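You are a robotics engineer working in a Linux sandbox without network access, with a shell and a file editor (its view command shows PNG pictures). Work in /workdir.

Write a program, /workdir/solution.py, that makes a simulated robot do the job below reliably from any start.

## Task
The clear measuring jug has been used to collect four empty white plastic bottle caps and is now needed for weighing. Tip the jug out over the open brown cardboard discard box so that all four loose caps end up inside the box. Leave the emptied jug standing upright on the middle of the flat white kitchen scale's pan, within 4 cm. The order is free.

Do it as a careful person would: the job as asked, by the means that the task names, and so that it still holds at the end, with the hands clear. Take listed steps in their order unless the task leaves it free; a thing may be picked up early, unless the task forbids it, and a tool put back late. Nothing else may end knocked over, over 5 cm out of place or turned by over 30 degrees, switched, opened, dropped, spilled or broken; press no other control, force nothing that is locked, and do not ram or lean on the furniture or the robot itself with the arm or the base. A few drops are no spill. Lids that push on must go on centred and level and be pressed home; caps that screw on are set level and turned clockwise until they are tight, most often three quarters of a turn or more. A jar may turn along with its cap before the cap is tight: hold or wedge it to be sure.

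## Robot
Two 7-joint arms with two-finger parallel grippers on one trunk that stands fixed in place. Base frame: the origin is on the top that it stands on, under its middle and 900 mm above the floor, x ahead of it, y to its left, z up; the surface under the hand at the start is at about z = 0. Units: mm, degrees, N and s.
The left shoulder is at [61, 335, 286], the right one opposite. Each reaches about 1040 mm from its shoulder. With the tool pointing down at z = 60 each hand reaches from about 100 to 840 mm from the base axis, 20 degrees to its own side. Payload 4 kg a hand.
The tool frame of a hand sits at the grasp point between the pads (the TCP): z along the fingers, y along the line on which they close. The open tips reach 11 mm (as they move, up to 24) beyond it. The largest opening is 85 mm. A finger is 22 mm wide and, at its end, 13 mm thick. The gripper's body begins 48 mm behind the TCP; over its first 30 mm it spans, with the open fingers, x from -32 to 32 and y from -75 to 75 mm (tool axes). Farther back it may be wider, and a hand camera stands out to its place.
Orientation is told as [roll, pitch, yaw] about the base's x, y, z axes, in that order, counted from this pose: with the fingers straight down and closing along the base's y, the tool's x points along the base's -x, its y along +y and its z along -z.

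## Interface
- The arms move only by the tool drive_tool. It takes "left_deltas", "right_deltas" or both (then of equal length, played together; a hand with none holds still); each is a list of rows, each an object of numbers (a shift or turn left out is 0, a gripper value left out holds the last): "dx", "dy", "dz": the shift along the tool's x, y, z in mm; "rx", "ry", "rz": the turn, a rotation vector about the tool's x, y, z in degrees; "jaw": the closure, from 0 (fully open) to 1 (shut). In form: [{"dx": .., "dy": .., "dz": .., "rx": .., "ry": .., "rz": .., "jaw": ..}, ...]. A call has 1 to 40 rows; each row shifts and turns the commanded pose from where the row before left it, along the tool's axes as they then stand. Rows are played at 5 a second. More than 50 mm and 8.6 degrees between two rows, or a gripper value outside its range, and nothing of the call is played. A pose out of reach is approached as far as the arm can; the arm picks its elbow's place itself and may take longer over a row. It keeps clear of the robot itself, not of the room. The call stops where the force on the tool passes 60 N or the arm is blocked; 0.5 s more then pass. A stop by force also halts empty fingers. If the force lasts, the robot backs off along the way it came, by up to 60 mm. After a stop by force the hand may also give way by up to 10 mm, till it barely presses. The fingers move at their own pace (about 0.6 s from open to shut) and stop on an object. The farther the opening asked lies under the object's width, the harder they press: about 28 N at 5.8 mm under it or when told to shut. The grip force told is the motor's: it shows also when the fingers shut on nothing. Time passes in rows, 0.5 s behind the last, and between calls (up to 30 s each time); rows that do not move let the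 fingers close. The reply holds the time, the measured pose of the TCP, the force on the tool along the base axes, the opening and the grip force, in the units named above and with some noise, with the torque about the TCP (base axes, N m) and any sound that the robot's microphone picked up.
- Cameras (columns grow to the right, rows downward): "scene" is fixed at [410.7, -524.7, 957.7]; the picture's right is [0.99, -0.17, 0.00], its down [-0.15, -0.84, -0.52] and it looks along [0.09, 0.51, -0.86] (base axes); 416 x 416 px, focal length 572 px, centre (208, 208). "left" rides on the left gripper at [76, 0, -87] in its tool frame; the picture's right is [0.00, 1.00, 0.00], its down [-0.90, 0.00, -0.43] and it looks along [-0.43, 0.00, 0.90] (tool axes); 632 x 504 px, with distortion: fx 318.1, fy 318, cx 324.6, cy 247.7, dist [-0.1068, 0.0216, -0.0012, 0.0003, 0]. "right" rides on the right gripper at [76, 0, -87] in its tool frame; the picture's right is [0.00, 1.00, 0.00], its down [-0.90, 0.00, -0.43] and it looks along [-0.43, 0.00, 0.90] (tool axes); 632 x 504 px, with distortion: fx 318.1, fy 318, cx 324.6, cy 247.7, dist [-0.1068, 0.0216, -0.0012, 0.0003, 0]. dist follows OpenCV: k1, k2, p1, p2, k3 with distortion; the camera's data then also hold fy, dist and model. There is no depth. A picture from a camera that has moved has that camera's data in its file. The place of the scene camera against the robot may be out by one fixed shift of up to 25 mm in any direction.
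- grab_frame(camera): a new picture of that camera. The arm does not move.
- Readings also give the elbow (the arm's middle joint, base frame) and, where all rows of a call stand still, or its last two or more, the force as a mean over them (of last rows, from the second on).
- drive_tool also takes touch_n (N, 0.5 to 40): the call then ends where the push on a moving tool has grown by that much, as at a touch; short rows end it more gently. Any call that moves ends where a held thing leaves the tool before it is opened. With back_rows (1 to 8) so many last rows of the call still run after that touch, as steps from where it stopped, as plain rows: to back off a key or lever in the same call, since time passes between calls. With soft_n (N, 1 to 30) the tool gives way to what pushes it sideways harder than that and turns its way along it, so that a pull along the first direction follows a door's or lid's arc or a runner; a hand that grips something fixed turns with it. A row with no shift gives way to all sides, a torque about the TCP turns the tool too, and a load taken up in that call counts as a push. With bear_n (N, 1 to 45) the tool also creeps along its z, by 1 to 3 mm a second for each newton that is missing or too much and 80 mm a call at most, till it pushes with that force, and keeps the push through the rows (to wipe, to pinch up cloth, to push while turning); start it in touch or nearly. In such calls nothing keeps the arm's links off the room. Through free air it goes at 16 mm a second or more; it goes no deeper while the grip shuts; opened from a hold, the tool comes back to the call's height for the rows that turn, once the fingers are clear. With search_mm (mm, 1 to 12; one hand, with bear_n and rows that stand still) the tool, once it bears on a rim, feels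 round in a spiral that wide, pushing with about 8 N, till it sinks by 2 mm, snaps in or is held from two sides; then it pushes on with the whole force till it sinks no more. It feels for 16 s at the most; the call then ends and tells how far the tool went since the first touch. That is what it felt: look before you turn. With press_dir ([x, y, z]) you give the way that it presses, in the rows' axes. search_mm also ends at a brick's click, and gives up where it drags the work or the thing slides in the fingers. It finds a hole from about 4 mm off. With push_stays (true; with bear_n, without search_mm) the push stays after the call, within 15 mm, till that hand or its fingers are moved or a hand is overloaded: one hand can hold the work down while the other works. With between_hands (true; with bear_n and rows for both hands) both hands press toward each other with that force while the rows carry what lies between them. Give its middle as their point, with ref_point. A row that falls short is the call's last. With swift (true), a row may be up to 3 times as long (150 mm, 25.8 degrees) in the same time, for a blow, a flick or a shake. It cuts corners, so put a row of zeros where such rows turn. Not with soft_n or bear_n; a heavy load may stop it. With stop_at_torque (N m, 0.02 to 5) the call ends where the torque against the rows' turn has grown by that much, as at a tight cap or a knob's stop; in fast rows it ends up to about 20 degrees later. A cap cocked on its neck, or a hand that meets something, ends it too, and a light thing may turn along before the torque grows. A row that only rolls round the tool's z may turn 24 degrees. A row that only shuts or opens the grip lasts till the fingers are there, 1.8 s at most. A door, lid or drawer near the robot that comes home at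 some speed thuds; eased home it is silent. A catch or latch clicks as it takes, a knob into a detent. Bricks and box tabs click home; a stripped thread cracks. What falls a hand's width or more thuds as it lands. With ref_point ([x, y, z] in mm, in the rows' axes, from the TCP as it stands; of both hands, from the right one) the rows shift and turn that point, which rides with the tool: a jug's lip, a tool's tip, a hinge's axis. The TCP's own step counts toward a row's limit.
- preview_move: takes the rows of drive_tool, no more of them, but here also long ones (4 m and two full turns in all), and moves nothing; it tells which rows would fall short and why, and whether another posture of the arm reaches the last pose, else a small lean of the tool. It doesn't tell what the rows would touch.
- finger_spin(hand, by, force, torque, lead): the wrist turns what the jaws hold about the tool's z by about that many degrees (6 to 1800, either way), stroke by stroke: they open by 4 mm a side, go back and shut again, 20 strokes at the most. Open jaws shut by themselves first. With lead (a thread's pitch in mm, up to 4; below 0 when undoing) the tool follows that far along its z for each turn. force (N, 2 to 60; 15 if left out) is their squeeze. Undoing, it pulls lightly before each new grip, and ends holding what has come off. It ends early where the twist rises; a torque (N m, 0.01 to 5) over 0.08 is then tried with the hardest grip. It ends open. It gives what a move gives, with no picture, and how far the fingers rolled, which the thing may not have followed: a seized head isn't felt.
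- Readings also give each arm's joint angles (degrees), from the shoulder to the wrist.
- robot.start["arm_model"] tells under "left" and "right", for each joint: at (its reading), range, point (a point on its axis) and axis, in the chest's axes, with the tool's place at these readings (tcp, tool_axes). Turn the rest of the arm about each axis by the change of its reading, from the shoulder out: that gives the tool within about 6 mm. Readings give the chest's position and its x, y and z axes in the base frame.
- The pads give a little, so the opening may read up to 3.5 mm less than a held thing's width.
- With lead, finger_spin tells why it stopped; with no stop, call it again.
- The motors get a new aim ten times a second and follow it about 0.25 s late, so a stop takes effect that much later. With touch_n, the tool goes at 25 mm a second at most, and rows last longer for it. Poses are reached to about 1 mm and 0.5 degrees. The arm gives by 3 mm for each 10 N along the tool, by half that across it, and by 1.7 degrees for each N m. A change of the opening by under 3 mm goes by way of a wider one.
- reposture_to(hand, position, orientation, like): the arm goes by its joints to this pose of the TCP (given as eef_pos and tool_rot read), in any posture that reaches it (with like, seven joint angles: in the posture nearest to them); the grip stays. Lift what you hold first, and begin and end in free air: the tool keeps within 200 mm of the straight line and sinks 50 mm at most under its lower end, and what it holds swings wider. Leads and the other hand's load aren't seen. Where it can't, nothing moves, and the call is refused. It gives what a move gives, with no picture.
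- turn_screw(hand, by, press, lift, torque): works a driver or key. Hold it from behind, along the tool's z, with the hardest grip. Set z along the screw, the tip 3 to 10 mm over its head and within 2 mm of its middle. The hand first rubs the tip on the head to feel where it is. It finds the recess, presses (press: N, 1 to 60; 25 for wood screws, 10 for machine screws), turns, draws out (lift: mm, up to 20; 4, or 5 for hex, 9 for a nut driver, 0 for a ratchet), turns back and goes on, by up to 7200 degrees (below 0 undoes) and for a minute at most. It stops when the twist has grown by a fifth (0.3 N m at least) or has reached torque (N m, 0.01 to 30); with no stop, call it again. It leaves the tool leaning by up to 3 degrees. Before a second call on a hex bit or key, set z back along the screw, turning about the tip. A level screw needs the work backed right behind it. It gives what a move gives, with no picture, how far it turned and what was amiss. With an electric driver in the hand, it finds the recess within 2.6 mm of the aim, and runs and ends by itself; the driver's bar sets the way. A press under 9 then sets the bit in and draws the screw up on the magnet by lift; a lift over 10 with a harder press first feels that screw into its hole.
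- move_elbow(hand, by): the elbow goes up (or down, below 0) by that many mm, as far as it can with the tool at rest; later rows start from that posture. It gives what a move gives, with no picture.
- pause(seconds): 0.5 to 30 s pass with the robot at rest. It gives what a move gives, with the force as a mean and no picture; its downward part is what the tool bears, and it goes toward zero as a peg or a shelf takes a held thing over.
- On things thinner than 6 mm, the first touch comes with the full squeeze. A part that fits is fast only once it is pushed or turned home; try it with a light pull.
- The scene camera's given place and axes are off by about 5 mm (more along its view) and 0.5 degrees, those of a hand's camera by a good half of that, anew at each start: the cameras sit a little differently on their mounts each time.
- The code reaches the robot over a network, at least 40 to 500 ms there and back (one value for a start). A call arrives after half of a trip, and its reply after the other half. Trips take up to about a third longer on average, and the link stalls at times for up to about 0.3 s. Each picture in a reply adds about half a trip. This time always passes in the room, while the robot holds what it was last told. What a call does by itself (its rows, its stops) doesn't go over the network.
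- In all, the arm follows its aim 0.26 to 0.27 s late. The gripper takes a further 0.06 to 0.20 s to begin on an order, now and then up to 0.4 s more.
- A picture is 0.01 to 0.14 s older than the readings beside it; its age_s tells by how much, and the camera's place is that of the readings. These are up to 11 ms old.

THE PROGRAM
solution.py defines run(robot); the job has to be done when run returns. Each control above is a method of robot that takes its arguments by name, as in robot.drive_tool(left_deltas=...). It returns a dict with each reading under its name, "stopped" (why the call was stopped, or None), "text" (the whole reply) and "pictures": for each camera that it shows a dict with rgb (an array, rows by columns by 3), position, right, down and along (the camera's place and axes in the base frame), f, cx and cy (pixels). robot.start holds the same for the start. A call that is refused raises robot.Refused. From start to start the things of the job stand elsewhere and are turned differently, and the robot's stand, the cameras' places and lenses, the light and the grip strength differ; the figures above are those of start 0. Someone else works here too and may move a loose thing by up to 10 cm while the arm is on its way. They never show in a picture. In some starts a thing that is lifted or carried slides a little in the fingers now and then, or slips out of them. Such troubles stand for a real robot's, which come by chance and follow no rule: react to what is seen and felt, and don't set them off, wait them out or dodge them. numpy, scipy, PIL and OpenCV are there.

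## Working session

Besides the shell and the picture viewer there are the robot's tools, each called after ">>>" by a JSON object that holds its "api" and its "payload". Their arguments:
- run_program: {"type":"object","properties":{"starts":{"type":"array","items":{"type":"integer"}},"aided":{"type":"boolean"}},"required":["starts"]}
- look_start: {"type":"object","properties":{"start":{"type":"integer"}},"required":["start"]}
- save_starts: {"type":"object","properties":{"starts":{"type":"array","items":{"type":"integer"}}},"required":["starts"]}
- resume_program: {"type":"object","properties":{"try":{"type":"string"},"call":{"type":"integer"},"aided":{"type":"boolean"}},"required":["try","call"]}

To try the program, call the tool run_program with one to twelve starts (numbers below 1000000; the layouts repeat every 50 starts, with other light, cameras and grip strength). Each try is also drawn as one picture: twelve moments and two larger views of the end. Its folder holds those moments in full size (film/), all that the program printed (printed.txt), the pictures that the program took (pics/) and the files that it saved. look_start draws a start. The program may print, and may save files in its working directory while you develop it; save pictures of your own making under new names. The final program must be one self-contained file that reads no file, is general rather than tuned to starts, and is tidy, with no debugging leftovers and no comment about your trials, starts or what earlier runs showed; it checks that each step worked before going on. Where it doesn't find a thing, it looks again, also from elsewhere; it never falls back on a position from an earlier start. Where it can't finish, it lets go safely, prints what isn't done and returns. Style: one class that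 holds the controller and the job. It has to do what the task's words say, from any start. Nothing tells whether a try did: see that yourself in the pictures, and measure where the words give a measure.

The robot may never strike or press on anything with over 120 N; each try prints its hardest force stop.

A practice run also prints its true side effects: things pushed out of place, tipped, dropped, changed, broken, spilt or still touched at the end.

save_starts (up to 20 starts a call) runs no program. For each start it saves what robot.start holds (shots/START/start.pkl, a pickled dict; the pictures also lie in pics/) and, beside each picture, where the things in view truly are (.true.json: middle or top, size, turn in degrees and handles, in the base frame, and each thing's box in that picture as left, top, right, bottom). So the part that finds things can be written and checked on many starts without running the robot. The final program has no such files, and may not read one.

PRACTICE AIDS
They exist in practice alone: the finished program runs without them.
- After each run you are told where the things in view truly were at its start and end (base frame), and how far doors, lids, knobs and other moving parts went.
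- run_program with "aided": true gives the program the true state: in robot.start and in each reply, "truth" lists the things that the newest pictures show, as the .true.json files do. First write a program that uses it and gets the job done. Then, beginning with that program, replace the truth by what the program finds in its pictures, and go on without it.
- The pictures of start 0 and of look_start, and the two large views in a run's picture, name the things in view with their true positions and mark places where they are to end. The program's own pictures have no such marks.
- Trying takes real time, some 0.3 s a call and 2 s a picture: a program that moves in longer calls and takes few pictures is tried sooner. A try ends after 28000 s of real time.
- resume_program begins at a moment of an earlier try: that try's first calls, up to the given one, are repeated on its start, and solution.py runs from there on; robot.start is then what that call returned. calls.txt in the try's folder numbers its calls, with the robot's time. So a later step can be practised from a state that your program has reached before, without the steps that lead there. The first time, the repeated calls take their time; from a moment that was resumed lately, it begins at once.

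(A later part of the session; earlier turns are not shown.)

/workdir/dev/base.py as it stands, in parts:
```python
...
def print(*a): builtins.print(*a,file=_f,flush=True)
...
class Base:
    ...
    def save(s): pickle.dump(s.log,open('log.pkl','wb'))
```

```bash
cd /workdir; cat solution.py
```

```text
"""Tip the bottle caps from the measuring jug into the discard box and stand the jug on the scale.

The right hand pinches the jug's wall from above and does the work; the left hand keeps out of
the way and lends its camera. Lengths are in mm and angles in degrees, in the base frame.
"""
from collections import namedtuple

import cv2
import numpy as np
from scipy import fft
from scipy.spatial.transform import Rotation, Slerp

# The things
CAPS = 4
CAP_RADIUS, CAP_TOP = 19.5, 20.5
JUG_HEIGHT, RIM_RADIUS, FOOT_RADIUS = 145.0, 60.0, 40.3
BOX_HEIGHT, BOX_SIZE = 150.0, np.array([260.0, 180.0])
PAN_HEIGHT = 18.0

# The part of the shelf that is searched, as a grid
GRID = 2.0
SHELF_X, SHELF_Y = np.arange(160.0, 780.0, GRID), np.arange(-420.0, 600.0, GRID)

# The grip, from the middle of the jug's mouth; the hand leans as the wall does
GRIP_POINT = np.array([0.0, -56.5, -30.0])
GRIP_LEAN = 4.0
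JAW_OPEN, JAW_SHUT = 0.4, 1.0
WALL_WIDTHS = (1.2, 9.0)

# The way of the jug's mouth. It is tipped part of the way before it goes over the box, which
# keeps the wrist bent and the elbow up; the caps stay put until the jug is past level.
CARRY_HEIGHT = 335.0
TURNING_PLACE = np.array([400.0, -40.0, CARRY_HEIGHT])
POUR_HEADING = 85.0
POUR_YAW = POUR_HEADING - 270.0
CARRY_TILT, LEVEL_TILT, POUR_TILT = 75.0, 92.0, 122.0
GENTLE_SHAKE, HARD_SHAKE = 30.0, 60.0

# Where the right hand, and the left hand's camera, look from
SEARCH_PLACES = ((420, -30, 430), (400, 70, 400), (420, -200, 430), (330, -30, 400))
WATCH_PLACES = ((400, 400, 680), (350, 340, 700), (460, 360, 700))
WATCH_TARGET = (330, 270, 100)

# Joint angles that hold the elbows high, clear of the furniture
SEARCH_POSTURE = [38, 22, 0, 55, 0, 102, 140]
TURNING_POSTURE = [57, 27, 18, 71, -6, 85, -45]
WATCH_POSTURE = [-28, 0, 0, 60, -20, 105, 20]

PLACING_TOLERANCE = 22.0
ATTEMPTS = 8

DOWN = np.diag([-1.0, 1.0, -1.0])
UP = np.array([0.0, 0.0, 1.0])

Match = namedtuple("Match", "score place yaw")
Box = namedtuple("Box", "place size yaw")


class JugJob:
    """The controller of both arms, the eyes and the job itself."""

    def __init__(self, robot):
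        self.robot = robot
        self.state = robot.start
        self.scale = None
        self.box = None
        self.taken_from = None
        self.failed_sides = []
        self.holding = False
        self.pours = 0
        self.emptied = False
        self.boxed = 0
        self.build_models()

    # ------------------------------------------------------------------ the job

    def run(self):
        """Work until the job is done, starting over from a safe pose after each setback."""
        for _ in range(ATTEMPTS):
            if self.attempt(self.work):
                self.report()
                return
            self.attempt(self.withdraw)
        self.attempt(self.give_up)
        if not self.emptied:
            print("Not done: the caps are not all tipped into the box.")
        print("Not done: the emptied jug does not stand on the middle of the scale.")

    def attempt(self, step):
        try:
            step()
        except (RuntimeError, self.robot.Refused) as setback:
            print(f"Setback: {setback}")
            return False
        return True

    def work(self):
        """Do whatever is still to be done; a step that did not work raises RuntimeError."""
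        if not self.holding:
            self.box = self.find_box()
            jug = self.find_jug()
            if self.emptied and self.on_pan(jug):
                return
            self.pick_up(jug)
        if not self.emptied:
            self.pour()
            self.check_pour()
        self.put_on_scale()

    def pick_up(self, jug):
        """Pinch the wall clear of handle and spout, looking again at each stage, and lift."""
        jug, handle = self.find_handle(jug)
        side = self.grip_side(jug, handle)
        turn = self.turn("z", side + 90)
        self.swing([jug[0], jug[1], CARRY_HEIGHT], side + 90)
        self.reach([(jug + (JUG_HEIGHT + 75) * UP, turn)], jaw=JAW_OPEN)
        jug = self.confirm_jug(self.look("right"), jug, 20)
        touched = self.reach([(jug + JUG_HEIGHT * UP, turn)], step=10, touch_n=6)
        self.confirm_jug(self.look("right"), jug, 10)
        self.failed_sides.append(side)
        if touched:
            raise RuntimeError("the fingers met something on their way down to the jug")
        self.grip(JAW_SHUT)
        self.taken_from = jug, side + 90
        self.holding = True
        self.check_grip()
        self.failed_sides.clear()
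        self.reach([(jug + (JUG_HEIGHT + 30) * UP, turn)], step=10)
        self.reach([([jug[0], jug[1], CARRY_HEIGHT], turn)])

    def pour(self):
        """Tip the jug over the middle of the box, gripped side up, shake it and right it again."""
        self.swing(TURNING_PLACE, POUR_YAW)
        self.reposture("right", *self.pose("right"), TURNING_POSTURE)
        self.reach([(TURNING_PLACE, self.tipped(CARRY_TILT))])
        self.box = self.find_box()
        before = self.look("left")
        self.reach([self.pouring_pose(CARRY_TILT)])
        if self.box_moved(before, self.look("left")):
            raise RuntimeError("the box has moved")
        self.reach([self.pouring_pose(tilt) for tilt in np.linspace(CARRY_TILT, LEVEL_TILT, 4)])
        self.reach([self.pouring_pose(tilt) for tilt in np.linspace(LEVEL_TILT, POUR_TILT, 7)],
                   turn_step=2)
        self.shake(hard=self.pours > 0)
        self.pours += 1
        self.withdraw()

    def shake(self, hard):
        """Shake the jug along its length to loosen a cap that clings."""
        stroke = HARD_SHAKE if hard else GENTLE_SHAKE
        rows = [{"dz": stroke * way} for way in (0, 1, -1, 1, -1, 1, -1, 0, 0, 0)]
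        self.play("right", rows, swift=hard)

    def pouring_pose(self, tilt):
        """The jug's pose with its lip over the box and its foot above the bottles beside it."""
        foot_drop = JUG_HEIGHT * np.cos(np.radians(tilt))
        lip = (self.box.place + self.turn("z", POUR_HEADING) @ [35, 0, 0]
               + (BOX_HEIGHT + 50 + max(0.0, 40 + foot_drop)) * UP)
        return lip + self.tipped(tilt) @ [0, -RIM_RADIUS, 0], self.tipped(tilt)

    def check_pour(self):
        """Count the caps in the box; a short count calls for a second pour.

        Caps may hide each other, so if the count is still short, a look into the jug decides.
        """
        self.swing(self.above_scale(), POUR_YAW)
        self.boxed = self.count_boxed()
        if self.boxed < CAPS and self.pours < 2:
            raise RuntimeError(f"only {self.boxed} caps show in the box")
        self.check_empty(self.look("right"), self.jug_pose()[0] - JUG_HEIGHT * UP)

    def check_empty(self, picture, jug):
        self.emptied = self.boxed >= CAPS or not self.see_cap(picture, jug)
        if not self.emptied:
            raise RuntimeError("a cap is still in the jug")

    def put_on_scale(self):
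        """Stand the jug on the pan's middle, then see that it is there and empty."""
        self.swing(self.above_scale(), POUR_YAW)
        self.scale = self.find_scale()
        pan = self.scale.place
        self.swing([pan[0], pan[1], CARRY_HEIGHT], POUR_YAW)
        self.reach([(pan + (JUG_HEIGHT + 40) * UP, self.tipped(0))])
        seen = self.see_scale(self.look("right"), self.scale)
        if seen and np.linalg.norm(seen.place - pan) > 15:
            self.scale = seen
            raise RuntimeError("the scale has moved")
        self.set_down(pan)
        picture = self.look("right")
        self.scale = self.see_scale(picture, self.scale) or self.scale
        jug = self.confirm_jug(picture, pan, 100)
        self.check_empty(picture, jug)
        if not self.on_pan(jug):
            raise RuntimeError("the jug stands off the middle of the pan")

    def set_down(self, place):
        """Lower the upright jug until it touches, let go and lift the hand out of it."""
        turn = self.jug_pose()[1]
        if not self.reach([(place + (JUG_HEIGHT - 12) * UP, turn)], step=4, touch_n=3):
            raise RuntimeError("the jug found nothing to stand on")
        self.holding = False
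        self.withdraw()

    def withdraw(self):
        """Bring the right hand, with or without the jug, upright to the carrying height."""
        if not self.holding:
            self.grip(JAW_OPEN)
        mouth, turn = self.jug_pose()
        above = [mouth[0], mouth[1], max(mouth[2], CARRY_HEIGHT)]
        tilt = np.degrees(np.arccos(np.clip(turn[2, 2], -1, 1)))
        if tilt < 20:
            self.reach([(above, turn)])
        else:
            turn = self.tipped(min(tilt, CARRY_TILT + 5))
            self.reach([(above, turn), (TURNING_PLACE, turn)])
            self.reach([(TURNING_PLACE, self.tipped(0))])

    def give_up(self):
        """Put the jug back as it stood when it was taken."""
        if self.holding:
            place, yaw = self.taken_from
            self.swing([place[0], place[1], CARRY_HEIGHT], yaw)
            self.set_down(place)

    def report(self):
        if self.boxed >= CAPS:
            print("Done: the four caps are in the box and the empty jug stands on the scale.")
        else:
            print("The jug is empty and stands on the scale. Of the caps tipped into the box, "
                  f"only {self.boxed} can be told apart.")

    def above_scale(self):
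        """A place beside the pan's middle from which the camera sees the scale past the jug."""
        return np.array([self.scale.place[0], self.scale.place[1] + 40, CARRY_HEIGHT])

    def on_pan(self, jug):
        return np.linalg.norm(jug - self.scale.place) < PLACING_TOLERANCE

    def grip_side(self, jug, handle):
        """The bearing of the wall to pinch: square to the handle, within the wrist's range."""
        beside_bottles = jug[1] < self.scale.place[1] + 60
        wanted = POUR_YAW - 90 if beside_bottles else -90

        def cost(side):
            knuckle = jug + self.turn("z", side) @ [110, 0, 0]
            blocked = self.inside(knuckle, self.box.place, self.box.size / 2 + 20, self.box.yaw)
            from_handle = 90 if handle is None else abs((side - handle + 180) % 360 - 180)
            blocked = blocked or not 50 <= from_handle <= 120
            failures = sum(abs(side - failed) < 35 for failed in self.failed_sides)
            return blocked, failures, 3 * abs(from_handle - 90) + abs(side - wanted)

        return min(range(-300, -74, 5), key=cost)

    # ------------------------------------------------------------------ searching

    def find_jug(self):
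        """The foot of the standing jug; the scale is looked for along with it."""
        for place in SEARCH_PLACES:
            self.reposture("right", place, DOWN, SEARCH_POSTURE)
            picture = self.look("right")
            self.scale = self.see_scale(picture) or self.scale
            jug = self.see_jug(picture) if self.scale else None
            if jug is not None:
                return jug
        raise RuntimeError(f"no {'standing jug' if self.scale else 'scale'} is in sight")

    def find_handle(self, jug):
        """The jug's foot and the bearing of its handle (None if it does not show), from above.

        An edge behind the clear jug can pass for the handle, but hardly in two views at once.
        """
        bearings, scores = range(0, 360, 5), []
        for shift, yaw in (([-25, -76, 400], -90), ([0, 0, 340], 0)):
            self.hover(jug + shift, yaw)
            picture = self.look("right")
            jug = self.confirm_jug(picture, jug, 30)
            matches = self.matches(picture, self.rim_model, jug, (6, 6), bearings, 1.0)
            scores.append([match.score for match in matches])
        scores = np.mean(scores, axis=0)
        return jug, (bearings[scores.argmax()] if scores.max() > 0.35 else None)

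    def confirm_jug(self, picture, expected, tolerance):
        jug = self.see_jug(picture, expected)
        if jug is None or np.linalg.norm(jug - expected) > tolerance:
            raise RuntimeError("the jug is not where it was expected")
        return jug

    def find_scale(self):
        """Look for the scale with the jug in the hand."""
        start = self.jug_pose()[0]
        for shift in ([0, 0, 0], [0, 80, 50], [-60, -40, 60]):
            self.swing(start + shift, POUR_YAW)
            picture = self.look("right")
            scale = self.see_scale(picture, self.scale) or self.see_scale(picture)
            if scale:
                return scale
        raise RuntimeError("the scale is not in sight")

    def find_box(self):
        for place in WATCH_PLACES:
            self.watch(place)
            box = self.see_box(self.look("left"))
            if box:
                return box
        raise RuntimeError("the box is not in sight")

    def count_boxed(self):
        """How many caps the box holds at least, seen from above."""
        count = 0
        for shift in ([0, 0, 0], [-50, 30, 0]):
            place = self.box.place + shift + 520 * UP
            self.drive("left", [self.camera_pose(place, self.box.place - [60, 0, 0])])
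            count = max(count, self.see_boxed(self.look("left")))
            if count >= CAPS:
                break
        self.watch(WATCH_PLACES[0])
        return count

    # ------------------------------------------------------------------ seeing

    def see_jug(self, picture, near=None):
        """The jug is told by the caps on its floor and the dark ring that shows under its foot."""
        centre, reach = self.search_area(near)
        least = 0.72 if near is None else 0.54
        found = []
        for height in (0.0, PAN_HEIGHT):
            match = self.match(picture, self.jug_model, centre + height * UP, reach,
                               range(0, 90, 10), 1.5)
            on_scale = self.inside(match.place, self.scale.place, (100, 85), self.scale.yaw)
            in_box = self.inside(match.place, self.box.place, self.box.size / 2, self.box.yaw)
            if match.score > least and on_scale == (height > 0) and not in_box:
                found.append(match)
        return max(found, key=lambda match: match.score).place if found else None

    def see_cap(self, picture, jug):
        """Whether a cap lies on the floor of the upright jug."""
        return self.match(picture, self.cap_model, jug, (33, 33), [0], 1.5).score > 0.6

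    def see_scale(self, picture, last=None):
        """The middle of the pan: anywhere on the shelf, or near where it was last seen."""
        centre, reach = self.search_area(last.place if last else None)
        yaws = last.yaw + np.arange(-28, 29, 4) if last else range(0, 360, 4)
        cell, least = (2.0, 0.44) if last else (3.0, 0.56)
        match = self.match(picture, self.scale_model, centre + PAN_HEIGHT * UP, reach, yaws, cell)
        return match if match.score > least else None

    def see_box(self, picture):
        """The box's footprint: what looks like cardboard both at its foot and at its rim."""
< truncated lines 349-356 >
...size - BOX_SIZE) < 30):
                return Box(np.array([*middle, 0.0]), np.array(size), yaw)
        return None

    def box_moved(self, before, after):
        """Whether cardboard shows near the box where there was none; the arm hides the rest."""
        old = cv2.dilate(self.cardboard(before, BOX_HEIGHT), np.ones((9, 9), np.uint8))
        near = self.inside(self.shelf_grid(), self.box.place, self.box.size / 2 + 110, self.box.yaw)
        new = np.uint8((self.cardboard(after, BOX_HEIGHT) > old) & near)
        return cv2.erode(new, np.ones((3, 3), np.uint8)).sum() * GRID ** 2 > 600

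    def see_boxed(self, picture):
        """Each colourless patch on the box's floor takes a least number of caps to cover."""
        box = self.see_box(picture) or self.box
        warmth = self.top_view(picture, self.tints(picture)[0], SHELF_X, SHELF_Y, CAP_TOP)[0]
        floor = self.inside(self.shelf_grid(), box.place, box.size / 2, box.yaw)
        white = np.uint8((warmth < 0.6 * np.median(warmth[floor])) & floor)
        areas = cv2.connectedComponentsWithStats(white)[2][1:, cv2.CC_STAT_AREA] * GRID ** 2
        covers = areas / (np.pi * CAP_RADIUS ** 2)
        return int(np.ceil(covers[(covers > 0.25) & (covers < CAPS + 1.5)] / 1.35).sum())

    def cardboard(self, picture, height):
        warmth, green = self.tints(picture)
        brown = np.float32((warmth > 0.3) & (green > -0.1) & (green < 0.15))
        view, seen = self.top_view(picture, brown, SHELF_X, SHELF_Y, height)
        return np.uint8(seen & (view > 0.5))

    def tints(self, picture):
        """Red against blue, and green against both, with the bare shelf taken as grey."""
        logs = np.log(cv2.GaussianBlur(np.float32(picture["rgb"]), (0, 0), 1) + 2)
        view, seen = self.top_view(picture, logs, SHELF_X[::4], SHELF_Y[::4], 0.0)
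        light = view[seen].mean(axis=1)
        logs -= np.median(view[seen][light >= np.median(light)], axis=0)
        red, green, blue = np.moveaxis(logs, 2, 0)
        return red - blue, green - (red + blue) / 2

    # ------------------------------------------------------------------ outlines

    def build_models(self):
        """A model is a list of (height, signed, weight, outline).

        An outline is two rows of complex numbers: points, and the ways in which the picture
        gets lighter there. An outline that is not signed matches an edge of either sense.
        """
        arc, line, join = self.arc, self.line, np.hstack
        top = CAP_RADIUS - 1
        unlike_glare = join([arc(top - 6.5), arc(top + 6.5)])
        self.cap_model = [(CAP_TOP, True, 1.0, arc(top, inward=True)),
                          (CAP_TOP, True, 0.8, unlike_glare)]
        caps = join([arc(top, CAP_RADIUS * (1 + 1j) * 1j ** k, inward=True) for k in range(4)])
        foot = join([arc(FOOT_RADIUS - 2.3, inward=True), arc(FOOT_RADIUS + 2.3)])
        self.jug_model = [(CAP_TOP, True, 1.0, caps), (1.0, True, 1.0, foot)]
        spout = RIM_RADIUS * np.exp(1j * np.radians(142))
        rim = join([arc(RIM_RADIUS, span=(-142, 142)), line(spout, -73 + 3j),
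                    line(-73 - 3j, spout.conjugate())])
        handle = join([line(62 - 11.5j, 98 - 11.5j), line(98 + 11.5j, 62 + 11.5j)])
        self.rim_model = [(JUG_HEIGHT, True, 0.5, rim), (JUG_HEIGHT - 13, True, 0.5, handle)]
        display_and_key = join([self.oblong(-116, -91, 30, 0), arc(9, -103 - 55j)])
        self.scale_model = [(0.0, False, 0.6, self.oblong(-128, 92, 85, 20)),
                            (0.0, True, 0.4, display_and_key)]

    @staticmethod
    def arc(radius, centre=0j, span=(0, 360), inward=False):
        count = int(np.radians(span[1] - span[0]) * radius)
        way = np.exp(1j * np.radians(np.linspace(*span, count, endpoint=False)))
        return np.stack([centre + radius * way, -way if inward else way])

    @staticmethod
    def line(start, end):
        points = np.linspace(start, end, int(abs(end - start)))
        return np.stack([points, np.full(points.shape, -1j * (end - start) / abs(end - start))])

    def oblong(self, near, far, half_width, radius):
        side = half_width - radius
        corners = [complex(far - radius, side), complex(near + radius, side),
                   complex(near + radius, -side), complex(far - radius, -side)]
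        parts = []
        for k, corner in enumerate(corners):
            out = radius * 1j ** (k + 1)
            parts += [self.arc(radius, corner, (90 * k, 90 * k + 90)),
                      self.line(corner + out, corners[(k + 1) % 4] + out)]
        return np.hstack(parts)

    def match(self, picture, model, centre, reach, yaws, cell):
        """The place and turn, on the level of centre, where a model best fits the edges."""
        matches = self.matches(picture, model, centre, reach, yaws, cell)
        return max(matches, key=lambda match: match.score)

    def matches(self, picture, model, centre, reach, yaws, cell):
        """The model's best fit at each of these turns."""
        margin = int(max(np.abs(outline[0]).max() for *_, outline in model) / cell) + 3
        counts = [2 * int(extent / cell) + 1 for extent in reach]
        shape = [fft.next_fast_len(count + 2 * margin) for count in counts]
        xs, ys = (middle + cell * (np.arange(size) - count // 2 - margin)
                  for middle, size, count in zip(centre, shape, counts))
        spectra = [fft.fft2(self.edges(picture, xs, ys, centre[2] + height) ** (1 if signed else 2))
                   for height, signed, _, _ in model]
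        for yaw in yaws:
            total = 0
            for (_, signed, weight, outline), spectrum in zip(model, spectra):
                points, ways = outline * np.exp(1j * np.radians(yaw))
                cells = tuple(np.rint([points.real / cell, points.imag / cell]).astype(int))
                kernel = np.zeros(shape, np.complex64)
                np.add.at(kernel, cells, ways ** (1 if signed else 2) * weight / len(points))
                total = total + spectrum * fft.fft2(kernel).conj()
            scores = fft.ifft2(total).real[margin:margin + counts[0], margin:margin + counts[1]]
            i, j = np.unravel_index(scores.argmax(), scores.shape)
            place = np.array([xs[margin + i], ys[margin + j], centre[2]])
            yield Match(float(scores[i, j]), place, float(yaw))

    def edges(self, picture, xs, ys, height):
        """The gradient of a top view as complex numbers: near 1 at an edge, near 0 in the grain."""
        grey = np.log(np.float32(picture["rgb"]).mean(axis=2) + 8)
        view, seen = self.top_view(picture, grey, xs, ys, height)
        view = cv2.GaussianBlur(view, (0, 0), 0.9)
        gradient = cv2.Sobel(view, cv2.CV_32F, 0, 1) + 1j * cv2.Sobel(view, cv2.CV_32F, 1, 0)
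        grain = 2.5 * np.median(np.abs(gradient[seen])) if seen.any() else 1.0
        return np.complex64(seen * gradient / np.hypot(np.abs(gradient), grain + 1e-4))

    @staticmethod
    def top_view(picture, image, xs, ys, height):
        """An image resampled on a level grid, and which of the cells the camera sees."""
        points = np.stack(np.broadcast_arrays(xs[:, None], ys[None, :], height), axis=-1)
        axes = np.transpose([picture["right"], picture["down"], picture["along"]])
        x, y, depth = np.moveaxis(np.float32((points - picture["position"]) @ axes), 2, 0)
        x, y = x / np.maximum(depth, 1), y / np.maximum(depth, 1)
        k1, k2, p1, p2, k3 = picture.get("dist", (0, 0, 0, 0, 0))
        r2 = np.minimum(x * x + y * y, 4)
        radial = 1 + r2 * (k1 + r2 * (k2 + r2 * k3))
        u = picture["cx"] + picture["f"] * (x * radial + 2 * p1 * x * y + p2 * (r2 + 2 * x * x))
        v = picture["cy"] + picture.get("fy", picture["f"]) * (
            y * radial + 2 * p2 * x * y + p1 * (r2 + 2 * y * y))
        seen = (r2 < 4) & (u > 1) & (v > 1) & (u < image.shape[1] - 2) & (v < image.shape[0] - 2)
        view = cv2.remap(image, np.float32(u), np.float32(v), cv2.INTER_CUBIC,
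                         borderMode=cv2.BORDER_REPLICATE)
        return view, seen

    @staticmethod
    def search_area(near):
        """Middle and half size of the whole shelf, or of the surroundings of a place."""
        if near is None:
            middle = np.array([SHELF_X.mean(), SHELF_Y.mean(), 0.0])
            return middle, (np.ptp(SHELF_X) / 2, np.ptp(SHELF_Y) / 2)
        return np.array([near[0], near[1], 0.0]), (130, 130)

    @staticmethod
    def shelf_grid():
        return np.stack(np.broadcast_arrays(SHELF_X[:, None], SHELF_Y[None, :], 0.0), axis=-1)

    def inside(self, points, middle, half_size, yaw):
        local = (points - middle) @ self.turn("z", yaw)
        return np.all(np.abs(local[..., :2]) < half_size, axis=-1)

    def look(self, camera):
        return self.robot.grab_frame(camera=camera)["pictures"][camera]

    # ------------------------------------------------------------------ moving

    @staticmethod
    def turn(axes, angles):
        return Rotation.from_euler(axes, angles, degrees=True).as_matrix()

    def tipped(self, tilt):
        """The jug's rotation when it is tipped with its gripped side on top."""
        return self.turn("zyz", [POUR_YAW - POUR_HEADING, -tilt, POUR_HEADING])

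    def pose(self, hand):
        rotation = self.turn("xyz", self.state[f"{hand}_tool_rot"]) @ DOWN
        return np.array(self.state[f"{hand}_eef_pos"], float), rotation

    def jug_pose(self):
        """The mouth and rotation of a jug that sits in the right hand as it was gripped."""
        position, rotation = self.pose("right")
        turn = rotation @ DOWN @ self.turn("x", -GRIP_LEAN)
        return position - turn @ GRIP_POINT, turn

    def yaws_to(self, yaw):
        """Stages of a turn of the right hand about the vertical that the wrist can follow."""
        now = (self.state["right_tool_rot"][2] + 290) % 360 - 290
        return np.linspace(now, yaw, 5)[1:]

    def hover(self, position, yaw):
        """Move the empty right hand, pointing straight down."""
        positions = np.linspace(self.pose("right")[0], position, 5)[1:]
        self.drive("right", [(place, self.turn("z", angle) @ DOWN)
                             for place, angle in zip(positions, self.yaws_to(yaw))])

    def swing(self, mouth, yaw):
        """Carry the upright jug to a place, and turn it there."""
        stages = [(mouth, self.turn("z", angle)) for angle in self.yaws_to(yaw)]
        self.reach([(mouth, self.jug_pose()[1])] + stages)

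    def reach(self, jug_poses, **options):
        """Move the right hand through these (mouth, rotation) poses of the jug."""
        lean = self.turn("x", GRIP_LEAN) @ DOWN
        poses = [(mouth + turn @ GRIP_POINT, turn @ lean) for mouth, turn in jug_poses]
        touched = self.drive("right", poses, **options)
        if not touched and np.linalg.norm(self.pose("right")[0] - poses[-1][0]) > 20:
            raise RuntimeError("the right hand fell short of its aim")
        return touched

    def watch(self, place):
        """Hold the left camera high over the shelf, out of the right arm's way."""
        position, rotation = self.camera_pose(place, WATCH_TARGET)
        if np.linalg.norm(position - self.pose("left")[0]) > 10:
            self.reposture("left", position, rotation, WATCH_POSTURE)

    def reposture(self, hand, position, rotation, like):
        """Bring a hand to a pose by its joints, in the posture nearest to these joint angles."""
        angles = Rotation.from_matrix(rotation @ DOWN).as_euler("xyz", degrees=True)
        self.state = self.robot.reposture_to(hand=hand, position=[float(x) for x in position],
                                             orientation=angles.tolist(), like=like)
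        self.check_grip()
        if self.state["stopped"]:
            raise RuntimeError(f"the {hand} arm was stopped: {self.state['stopped']}")

    def camera_pose(self, place, target):
        """The left hand's pose that puts its camera at place, facing target, its top edge ahead."""
        mount = self.robot.start["pictures"]["left"]
        position = np.array(self.robot.start["left_eef_pos"])
        rotation = self.turn("xyz", self.robot.start["left_tool_rot"]) @ DOWN
        offset = rotation.T @ (mount["position"] - position)
        mount_axes = rotation.T @ np.transpose([mount["right"], mount["down"], mount["along"]])
        along = np.subtract(target, place) / np.linalg.norm(np.subtract(target, place))
        right = np.cross(along, [1, 0, 0]) / np.linalg.norm(along[1:])
        rotation = np.transpose([right, np.cross(along, right), along]) @ mount_axes.T
        return place - rotation @ offset, rotation

    def drive(self, hand, poses, step=35, turn_step=7, jaw=None, **options):
        """Move a hand through these (position, rotation) poses; tell whether a touch ended it."""
        positions, rotations = zip(self.pose(hand), *poses)
        positions, rotations = np.array(positions), Rotation.from_matrix(np.array(rotations))
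        shifts = np.linalg.norm(np.diff(positions, axis=0), axis=1) / step
        turns = np.degrees((rotations[:-1].inv() * rotations[1:]).magnitude()) / turn_step
        marks = np.append(0, np.cumsum(np.maximum(shifts, turns) + 1e-6))
        times = np.linspace(0, marks[-1], int(np.ceil(marks[-1])) + 1)
        positions = np.transpose([np.interp(times, marks, axis) for axis in positions.T])
        rotations = Slerp(marks, rotations)(times)
        steps = np.hstack([rotations[:-1].inv().apply(np.diff(positions, axis=0)),
                           (rotations[:-1].inv() * rotations[1:]).as_rotvec(degrees=True)])
        rows = [dict(zip(("dx", "dy", "dz", "rx", "ry", "rz"), row)) for row in steps.tolist()]
        if jaw is not None:
            rows[0]["jaw"] = jaw
        return self.play(hand, rows, **options)

    def play(self, hand, rows, **options):
        """Play rows on a hand; a stop is a setback unless it is the touch that was asked for."""
        for first in range(0, len(rows), 40):
            deltas = {f"{hand}_deltas": rows[first:first + 40]}
            self.state = self.robot.drive_tool(**deltas, **options)
            self.check_grip()
            if self.state["stopped"]:
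                if "touch_n" in options:
                    return True
                raise RuntimeError(f"the {hand} arm was stopped: {self.state['stopped']}")
        return False

    def grip(self, jaw):
        self.state = self.robot.drive_tool(right_deltas=[{"jaw": jaw}])

    def check_grip(self):
        """Make sure of the jug in the hand; a doubtful opening is read again once it is steady."""
        def pinched(state):
            return WALL_WIDTHS[0] < state["right_width"] < WALL_WIDTHS[1]

        if self.holding and not pinched(self.state) and not pinched(self.robot.pause(seconds=1)):
            self.holding = False
            raise RuntimeError("the jug's wall is not between the fingers")


def run(robot):
    JugJob(robot).run()
```

View /workdir/runs/029_start79037/film.png

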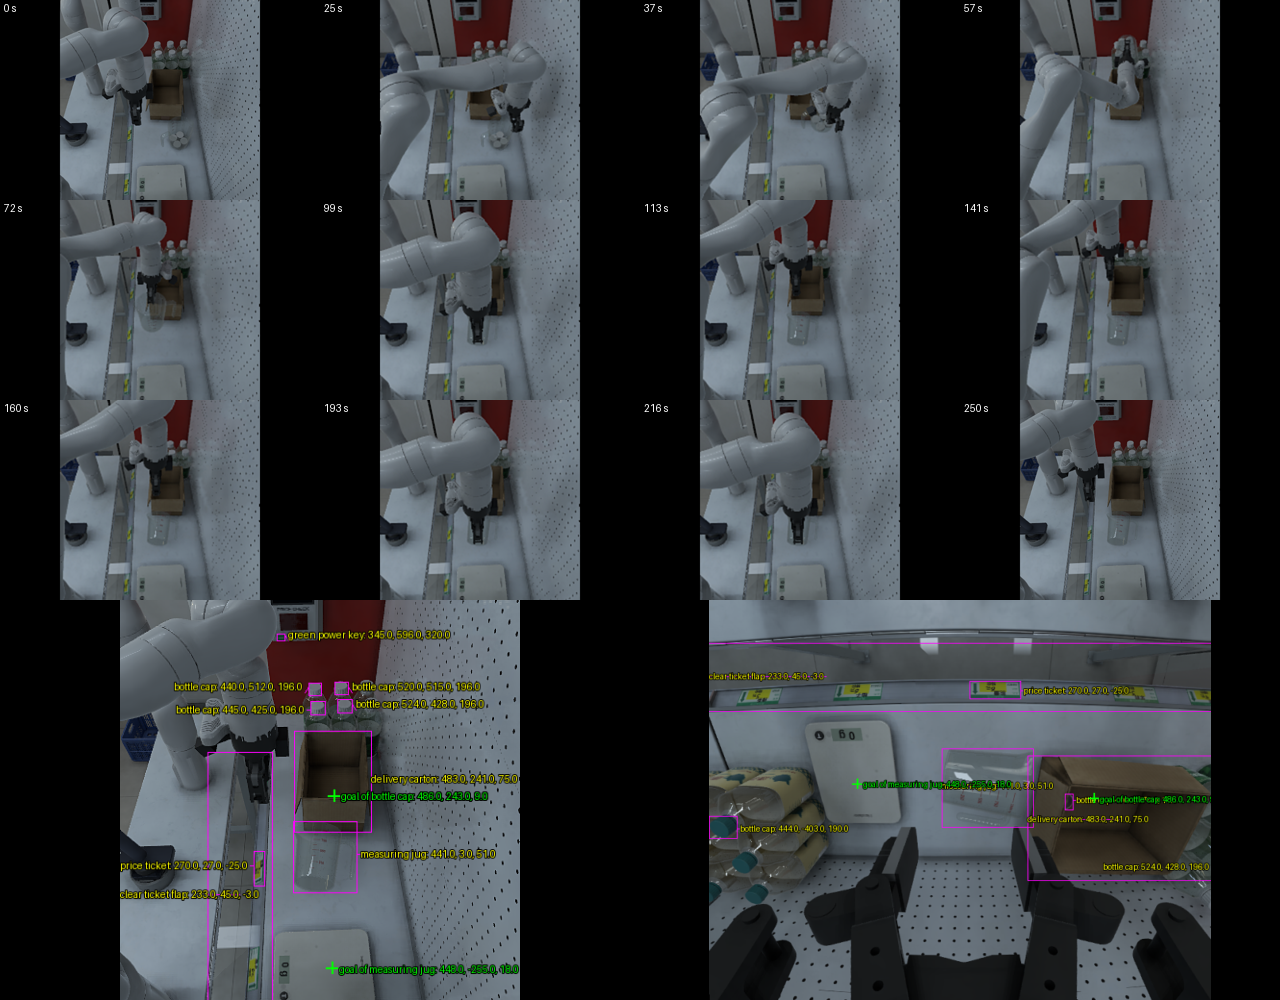

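```bash
cd /workdir/runs/029_start79037; python -c "
from PIL import Image
ims=[Image.open(f'film/{n}.png').convert('RGB') for n in ['03_57s','04_72s','06_113s']]
print([i.size for i in ims])
ims=[i.resize((520,520)) for i in ims]
b=[Image.open(f'pics/{n}.png').convert('RGB').resize((520,415)) for n in ['030_left','044_left','047_right']]
W=Image.new('RGB',(1560,935))
for k,i in enumerate(ims): W.paste(i,(520*k,0))
for k,i in enumerate(b): W.paste(i,(520*k,520))
W.save('/workdir/dev/z.png')
"
```

```text
[(640, 400), (640, 400), (640, 400)]
```

View /workdir/dev/z.png

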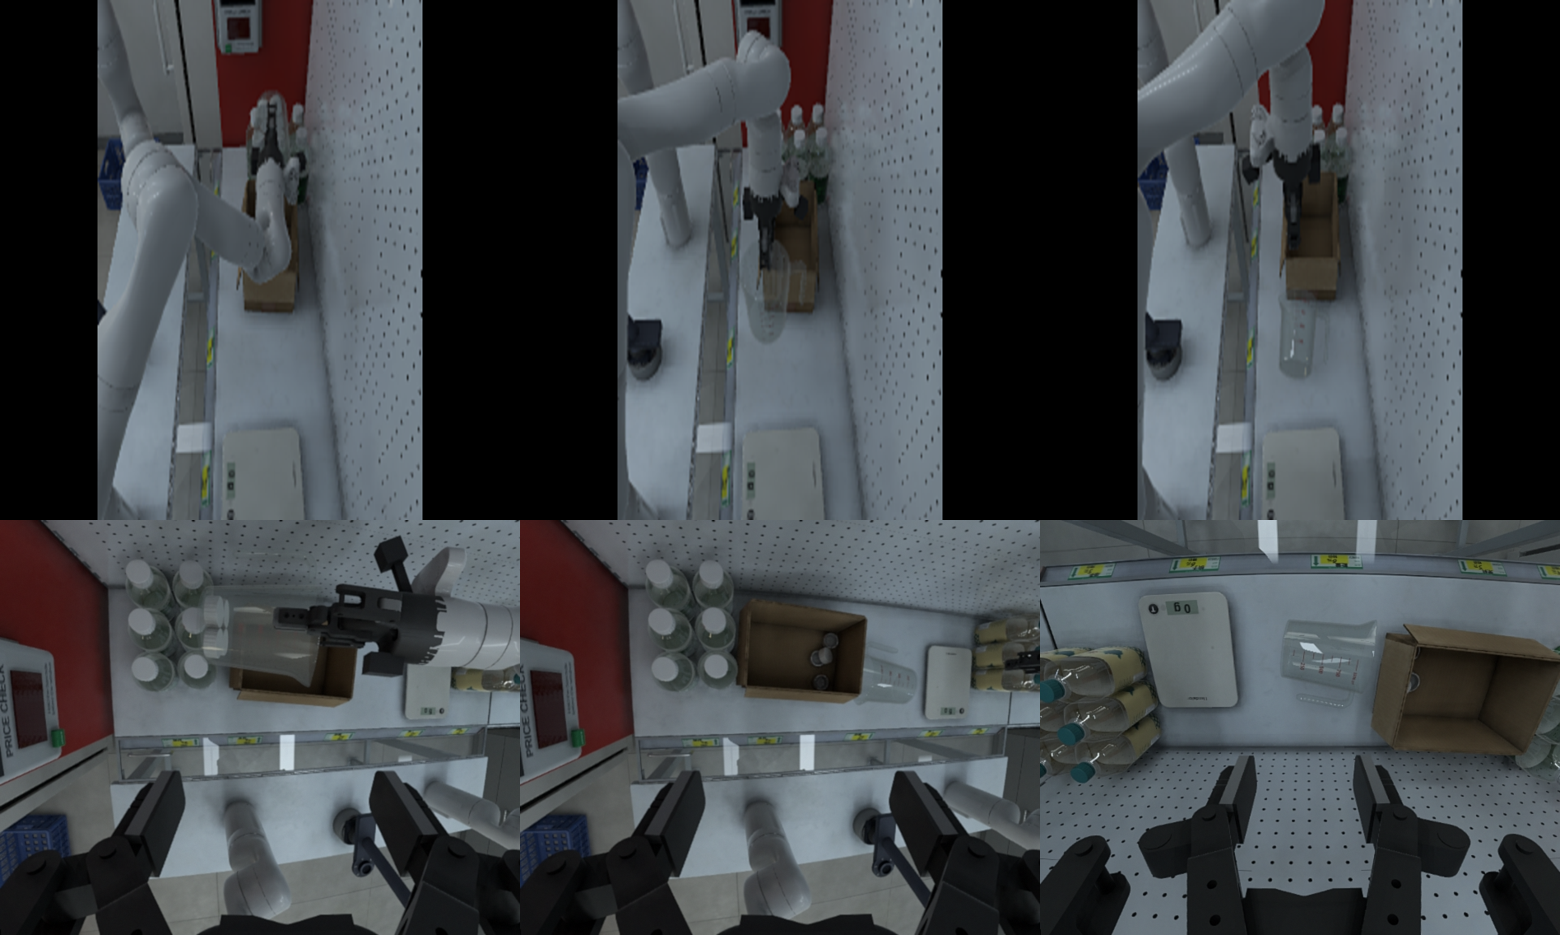

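```bash
cd /workdir/dev; cat tail.py; echo ------; cat fault.py; echo -----; cat mkf.py; echo ----; cat post.py
cp sol.py sol_v4.py; cat sol.py tail.py > ../solution.py
```

```text
# ---- development wrapper
import pickle, time
np.set_printoptions(precision=1, suppress=True, linewidth=200)
class Dev(JugJob):
    def __init__(s, robot):
        s.f = open('trace.txt', 'w'); s.log = []; super().__init__(robot)
    def t(s, *a): print(*a, file=s.f, flush=True)
    def who(s):
        import sys
        f = sys._getframe(2); names = []
        while f and len(names) < 2:
            if f.f_code.co_name not in ('reach', 'hover', 'swing', 'drive', 'w', '<listcomp>'): names.append(f.f_code.co_name)
            f = f.f_back
        return '<'.join(names)
    def show(s, tag, h='right'):
        r = s.state
        ex = [l[:200] for l in r['text'].split('\n') if not l.startswith(('left_', 'right_', 'chest', 'time_s', 'left joints', 'right joints', 'stops so'))]
        s.t(tag, h[0], 't', r['time_s'], np.round(r[h+'_eef_pos']).astype(int).tolist(), 'Fz', r[h+'_contact_force'][2], 'w', r[h+'_width'], r[h+'_grasp_force'], 'q', np.round(r[h+'_joint angles']).astype(int).tolist(), 'el', round(r[h+'_elbow'][2]), *ex)
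    def play(s, hand, poses, **k):
        tag = s.who()
        try: return super().play(hand, poses, **k)
        finally: s.show(tag, hand)
    def reposture(s, hand, *a):
        tag = 'rep:' + s.who()
        try: return super().reposture(hand, *a)
        finally: s.show(tag, hand)
    def grip(s, jaw): super().grip(jaw); s.show('grip')
    def look(s, c):
        r = s.robot.grab_frame(camera=c); p = r['pictures'][c]; s.log.append((s.who(), c, p, r.get('truth'))); s.t(' look', len(s.log)-1, c)
        return p
    def match(s, picture, model, *a):
        m = super().match(picture, model, *a)
        s.t('   ', [k for k, v in vars(s).items() if v is model][0], '%.2f' % m.score, m.place, m.yaw); return m
for _n in ('see_box', 'box_moved', 'see_boxed', 'grip_side', 'find_handle'):
    def _w(n):
        def w(s, *a):
            r = getattr(JugJob, n)(s, *a); s.t('   ', n, r); return r
        return w
    setattr(Dev, _n, _w(_n))
def run(robot):
    j = Dev(robot)
    try: j.run()
    finally: pickle.dump(j.log, open('looks.pkl', 'wb'))
------

# ---- fault injection
class Faulty(Dev):
    def __init__(s, robot):
        super().__init__(robot)
        s.fault = None; s.n = {}; s.k = None
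    def find_box(s):
        b = super().find_box()
        if s.k is None:
            s.k = min(FAULTS, key=lambda k: np.linalg.norm(b.place[:2] - TABLE[k]))
            s.fault = FAULTS[s.k]; print('layout', s.k, 'fault', s.fault)
        return b
    def hit(s, name, nth=1):
        if s.fault is None or s.fault[0] != name: return False
        s.n[name] = s.n.get(name, 0) + 1
        if s.n[name] == nth: s.t('FAULT', s.fault); return True
        return False
    def off(s): return np.array([*s.fault[1], 0.0])
    def find_jug(s):
        j = super().find_jug(); return j + s.off() if s.hit('survey') else j
    def find_handle(s, j):
        j, h = super().find_handle(j); return (j + s.off() if s.hit('handle') else j), h
    def confirm_jug(s, p, e, tol):
        if tol == 10 and getattr(s, 'blind', False): s.blind = False; return e
        j = super().confirm_jug(p, e, tol)
        if tol == 12 and s.hit('pre'): return j + s.off()
        if tol == 12 and s.hit('blind'): s.blind = True; return j + s.off()
        return j
    def slip(s):
        s.robot.drive_tool(right_deltas=[{'jaw': 0.6}]); s.robot.pause(seconds=0.5)
    def reach(s, poses, **k):
        if s.holding and k.get('step') == 10 and s.hit('lift'):
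            super().reach([(s.taken_from[0] + (JUG_HEIGHT + s.fault[1]) * UP, poses[0][1])]); s.slip()
        if s.holding and k.get('step') == 4 and s.hit('place'): s.slip()
        return super().reach(poses, **k)
    def pour(s):
        if s.hit('carry'): s.swing(TURNING_PLACE, POUR_YAW); s.slip()
        if s.hit('nopour'): s.pours = 2; s.skip = True; return
        super().pour()
    def see_cap(s, p, j):
        if getattr(s, 'skip', False): s.skip = False; return False
        return super().see_cap(p, j)
    def set_down(s, place):
        if s.hit('offpan'): place = place + s.off()
        super().set_down(place)
    def find_scale(s):
        m = super().find_scale()
        return m._replace(place=m.place + s.off()) if s.hit('scale') else m
    def box_moved(s, a, b): return super().box_moved(a, b) or s.hit('boxmoved')
    def play(s, hand, rows, **k):
        if s.holding and len(rows) == 10 and len(rows[0]) == 1 and s.hit('stop122'): raise RuntimeError('fake stop')
        return super().play(hand, rows, **k)
    def see_jug(s, p, near=None):
        if near is None and s.fault and s.fault[0] == 'unseen' and s.n.get('u', 0) < s.fault[1]:
            s.n['u'] = s.n.get('u', 0) + 1; return None
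        return super().see_jug(p, near)
    def see_box(s, p):
        if s.fault and s.fault[0] == 'nobox' and s.holding: return None
        return super().see_box(p)
def run(robot):
    j = Faulty(robot)
    try: j.run()
    finally: pickle.dump(j.log, open('looks.pkl', 'wb'))
-----
import sys
from common import truth
T=[[float(x) for x in truth(s)['delivery carton'][0]['centre'][:2]] for s in range(40)]
open('../solution.py','w').write(open('sol.py').read()+open('tail.py').read()+f'\nTABLE={T}\nFAULTS={sys.argv[1]}\n'+open('fault.py').read())
print({k:T[k] for k in eval(sys.argv[1])})
----
import glob,re,sys
for d in sorted(sum([glob.glob(f'../runs/{p}_*') for p in sys.argv[1].split(',')],[])):
    rows=[]
    for l in open(d+'/trace.txt'):
        m=re.match(r'(\S+) r t ([\d.]+) (\[.*?\]) Fz .* q (\[.*?\]) el (\d+)',l)
        if m: rows.append((m[1],eval(m[3]),eval(m[4]),int(m[5])))
    P=[r for r in rows if 'pour' in r[0] and 'check' not in r[0] and 'withdraw' not in r[0]]
    if not P: continue
    up=[r for r in P if abs(r[1][0]-405)<6 and abs(r[1][1]-16)<6 and abs(r[1][2]-305)<5]
    over=[r for r in P if r[1][1]>100]
    if not over: continue
    print(d[8:].ljust(15),'first q1,q3',rows[0][2][0],rows[0][2][2],'| turn',[(r[2][0],r[2][2]) for r in up][:3],'| min el',min(r[3] for r in over),'q6',min(r[2][5] for r in over),max(r[2][5] for r in over))
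```

>>> {"api": "run_program", "payload": {"starts": [79037]}}

```text
start 79037: the program ran to its end; ended at 94 s after 43 calls; force stops 0; side effects: none; picture: runs/030_start79037/film.png
truly, at the start (base frame, mm): measuring jug middle [516.0, -46.0, 73.0], turned -156.0 degrees; delivery carton middle [475.0, 211.0, 75.0], turned -95.0 degrees; kitchen scale pan top [448.0, -255.0, 18.0], turned -90.0 degrees; bottle cap middle [539.0, -14.0, 12.0], turned -65.0 degrees; bottle cap middle [555.0, -50.0, 12.0], turned -68.0 degrees; bottle cap middle [503.0, -30.0, 12.0], turned -68.0 degrees; bottle cap middle [519.0, -66.0, 12.0], turned -65.0 degrees; bottle cap middle [444.0, -403.0, 190.0], turned -93.0 degrees; bottle cap middle [445.0, 425.0, 196.0], turned -80.0 degrees; bottle cap middle [515.0, -397.0, 190.0], turned -90.0 degrees; bottle cap middle [524.0, 428.0, 196.0], turned -110.0 degrees; kitchen scale middle [430.0, -255.0, 9.0], turned -90.0 degrees; bottle cap middle [588.0, -406.0, 190.0], turned -88.0 degrees; kitchen scale tare button middle [344.0, -310.0, 19.0], slid to -0.0 (shut 0.0, open 2.0); bottle cap middle [440.0, 512.0, 196.0], turned -95.0 degrees; green tea bottle middle [444.0, -403.0, 97.0], turned -93.0 degrees
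truly, at the end (base frame, mm): measuring jug middle [456.0, -249.0, 91.0], turned 6.0 degrees; delivery carton middle [475.0, 211.0, 75.0], turned -95.0 degrees; kitchen scale pan top [448.0, -255.0, 18.0], turned -90.0 degrees; bottle cap middle [465.0, 164.0, 14.0], turned 173.0 degrees; bottle cap middle [454.0, 123.0, 14.0], turned -154.0 degrees; bottle cap middle [398.0, 120.0, 25.0], turned 85.0 degrees; bottle cap middle [504.0, 157.0, 14.0], turned 99.0 degrees; bottle cap middle [444.0, -403.0, 190.0], turned -93.0 degrees; bottle cap middle [515.0, -397.0, 190.0], turned -90.0 degrees; bottle cap middle [588.0, -406.0, 190.0], turned -88.0 degrees; kitchen scale middle [430.0, -255.0, 9.0], turned -90.0 degrees; green tea bottle middle [444.0, -403.0, 97.0], turned -93.0 degrees; green tea bottle middle [515.0, -397.0, 97.0], turned -90.0 degrees; kitchen scale tare button middle [344.0, -310.0, 19.0], slid to -0.0 (shut 0.0, open 2.0); green tea bottle middle [588.0, -406.0, 97.0], turned -88.0 degrees; green power key middle [345.0, 596.0, 320.0], slid to -0.0 (shut 0.0, open 4.0)
truly, parts that move: kitchen scale tare button slides from 0 (shut) to 2 (open) mm: -0 at the start, -0 to -0 on the way, -0 at the end; green power key slides from 0 (shut) to 4 (open) mm: -0 at the start, -0 to -0 on the way, -0 at the end; clear ticket flap turns from 0 (shut) to 105 (open) degrees: -0 at the start, -0 to -0 on the way, -0 at the end
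Done: the four caps are in the box and the empty jug stands on the scale.
```

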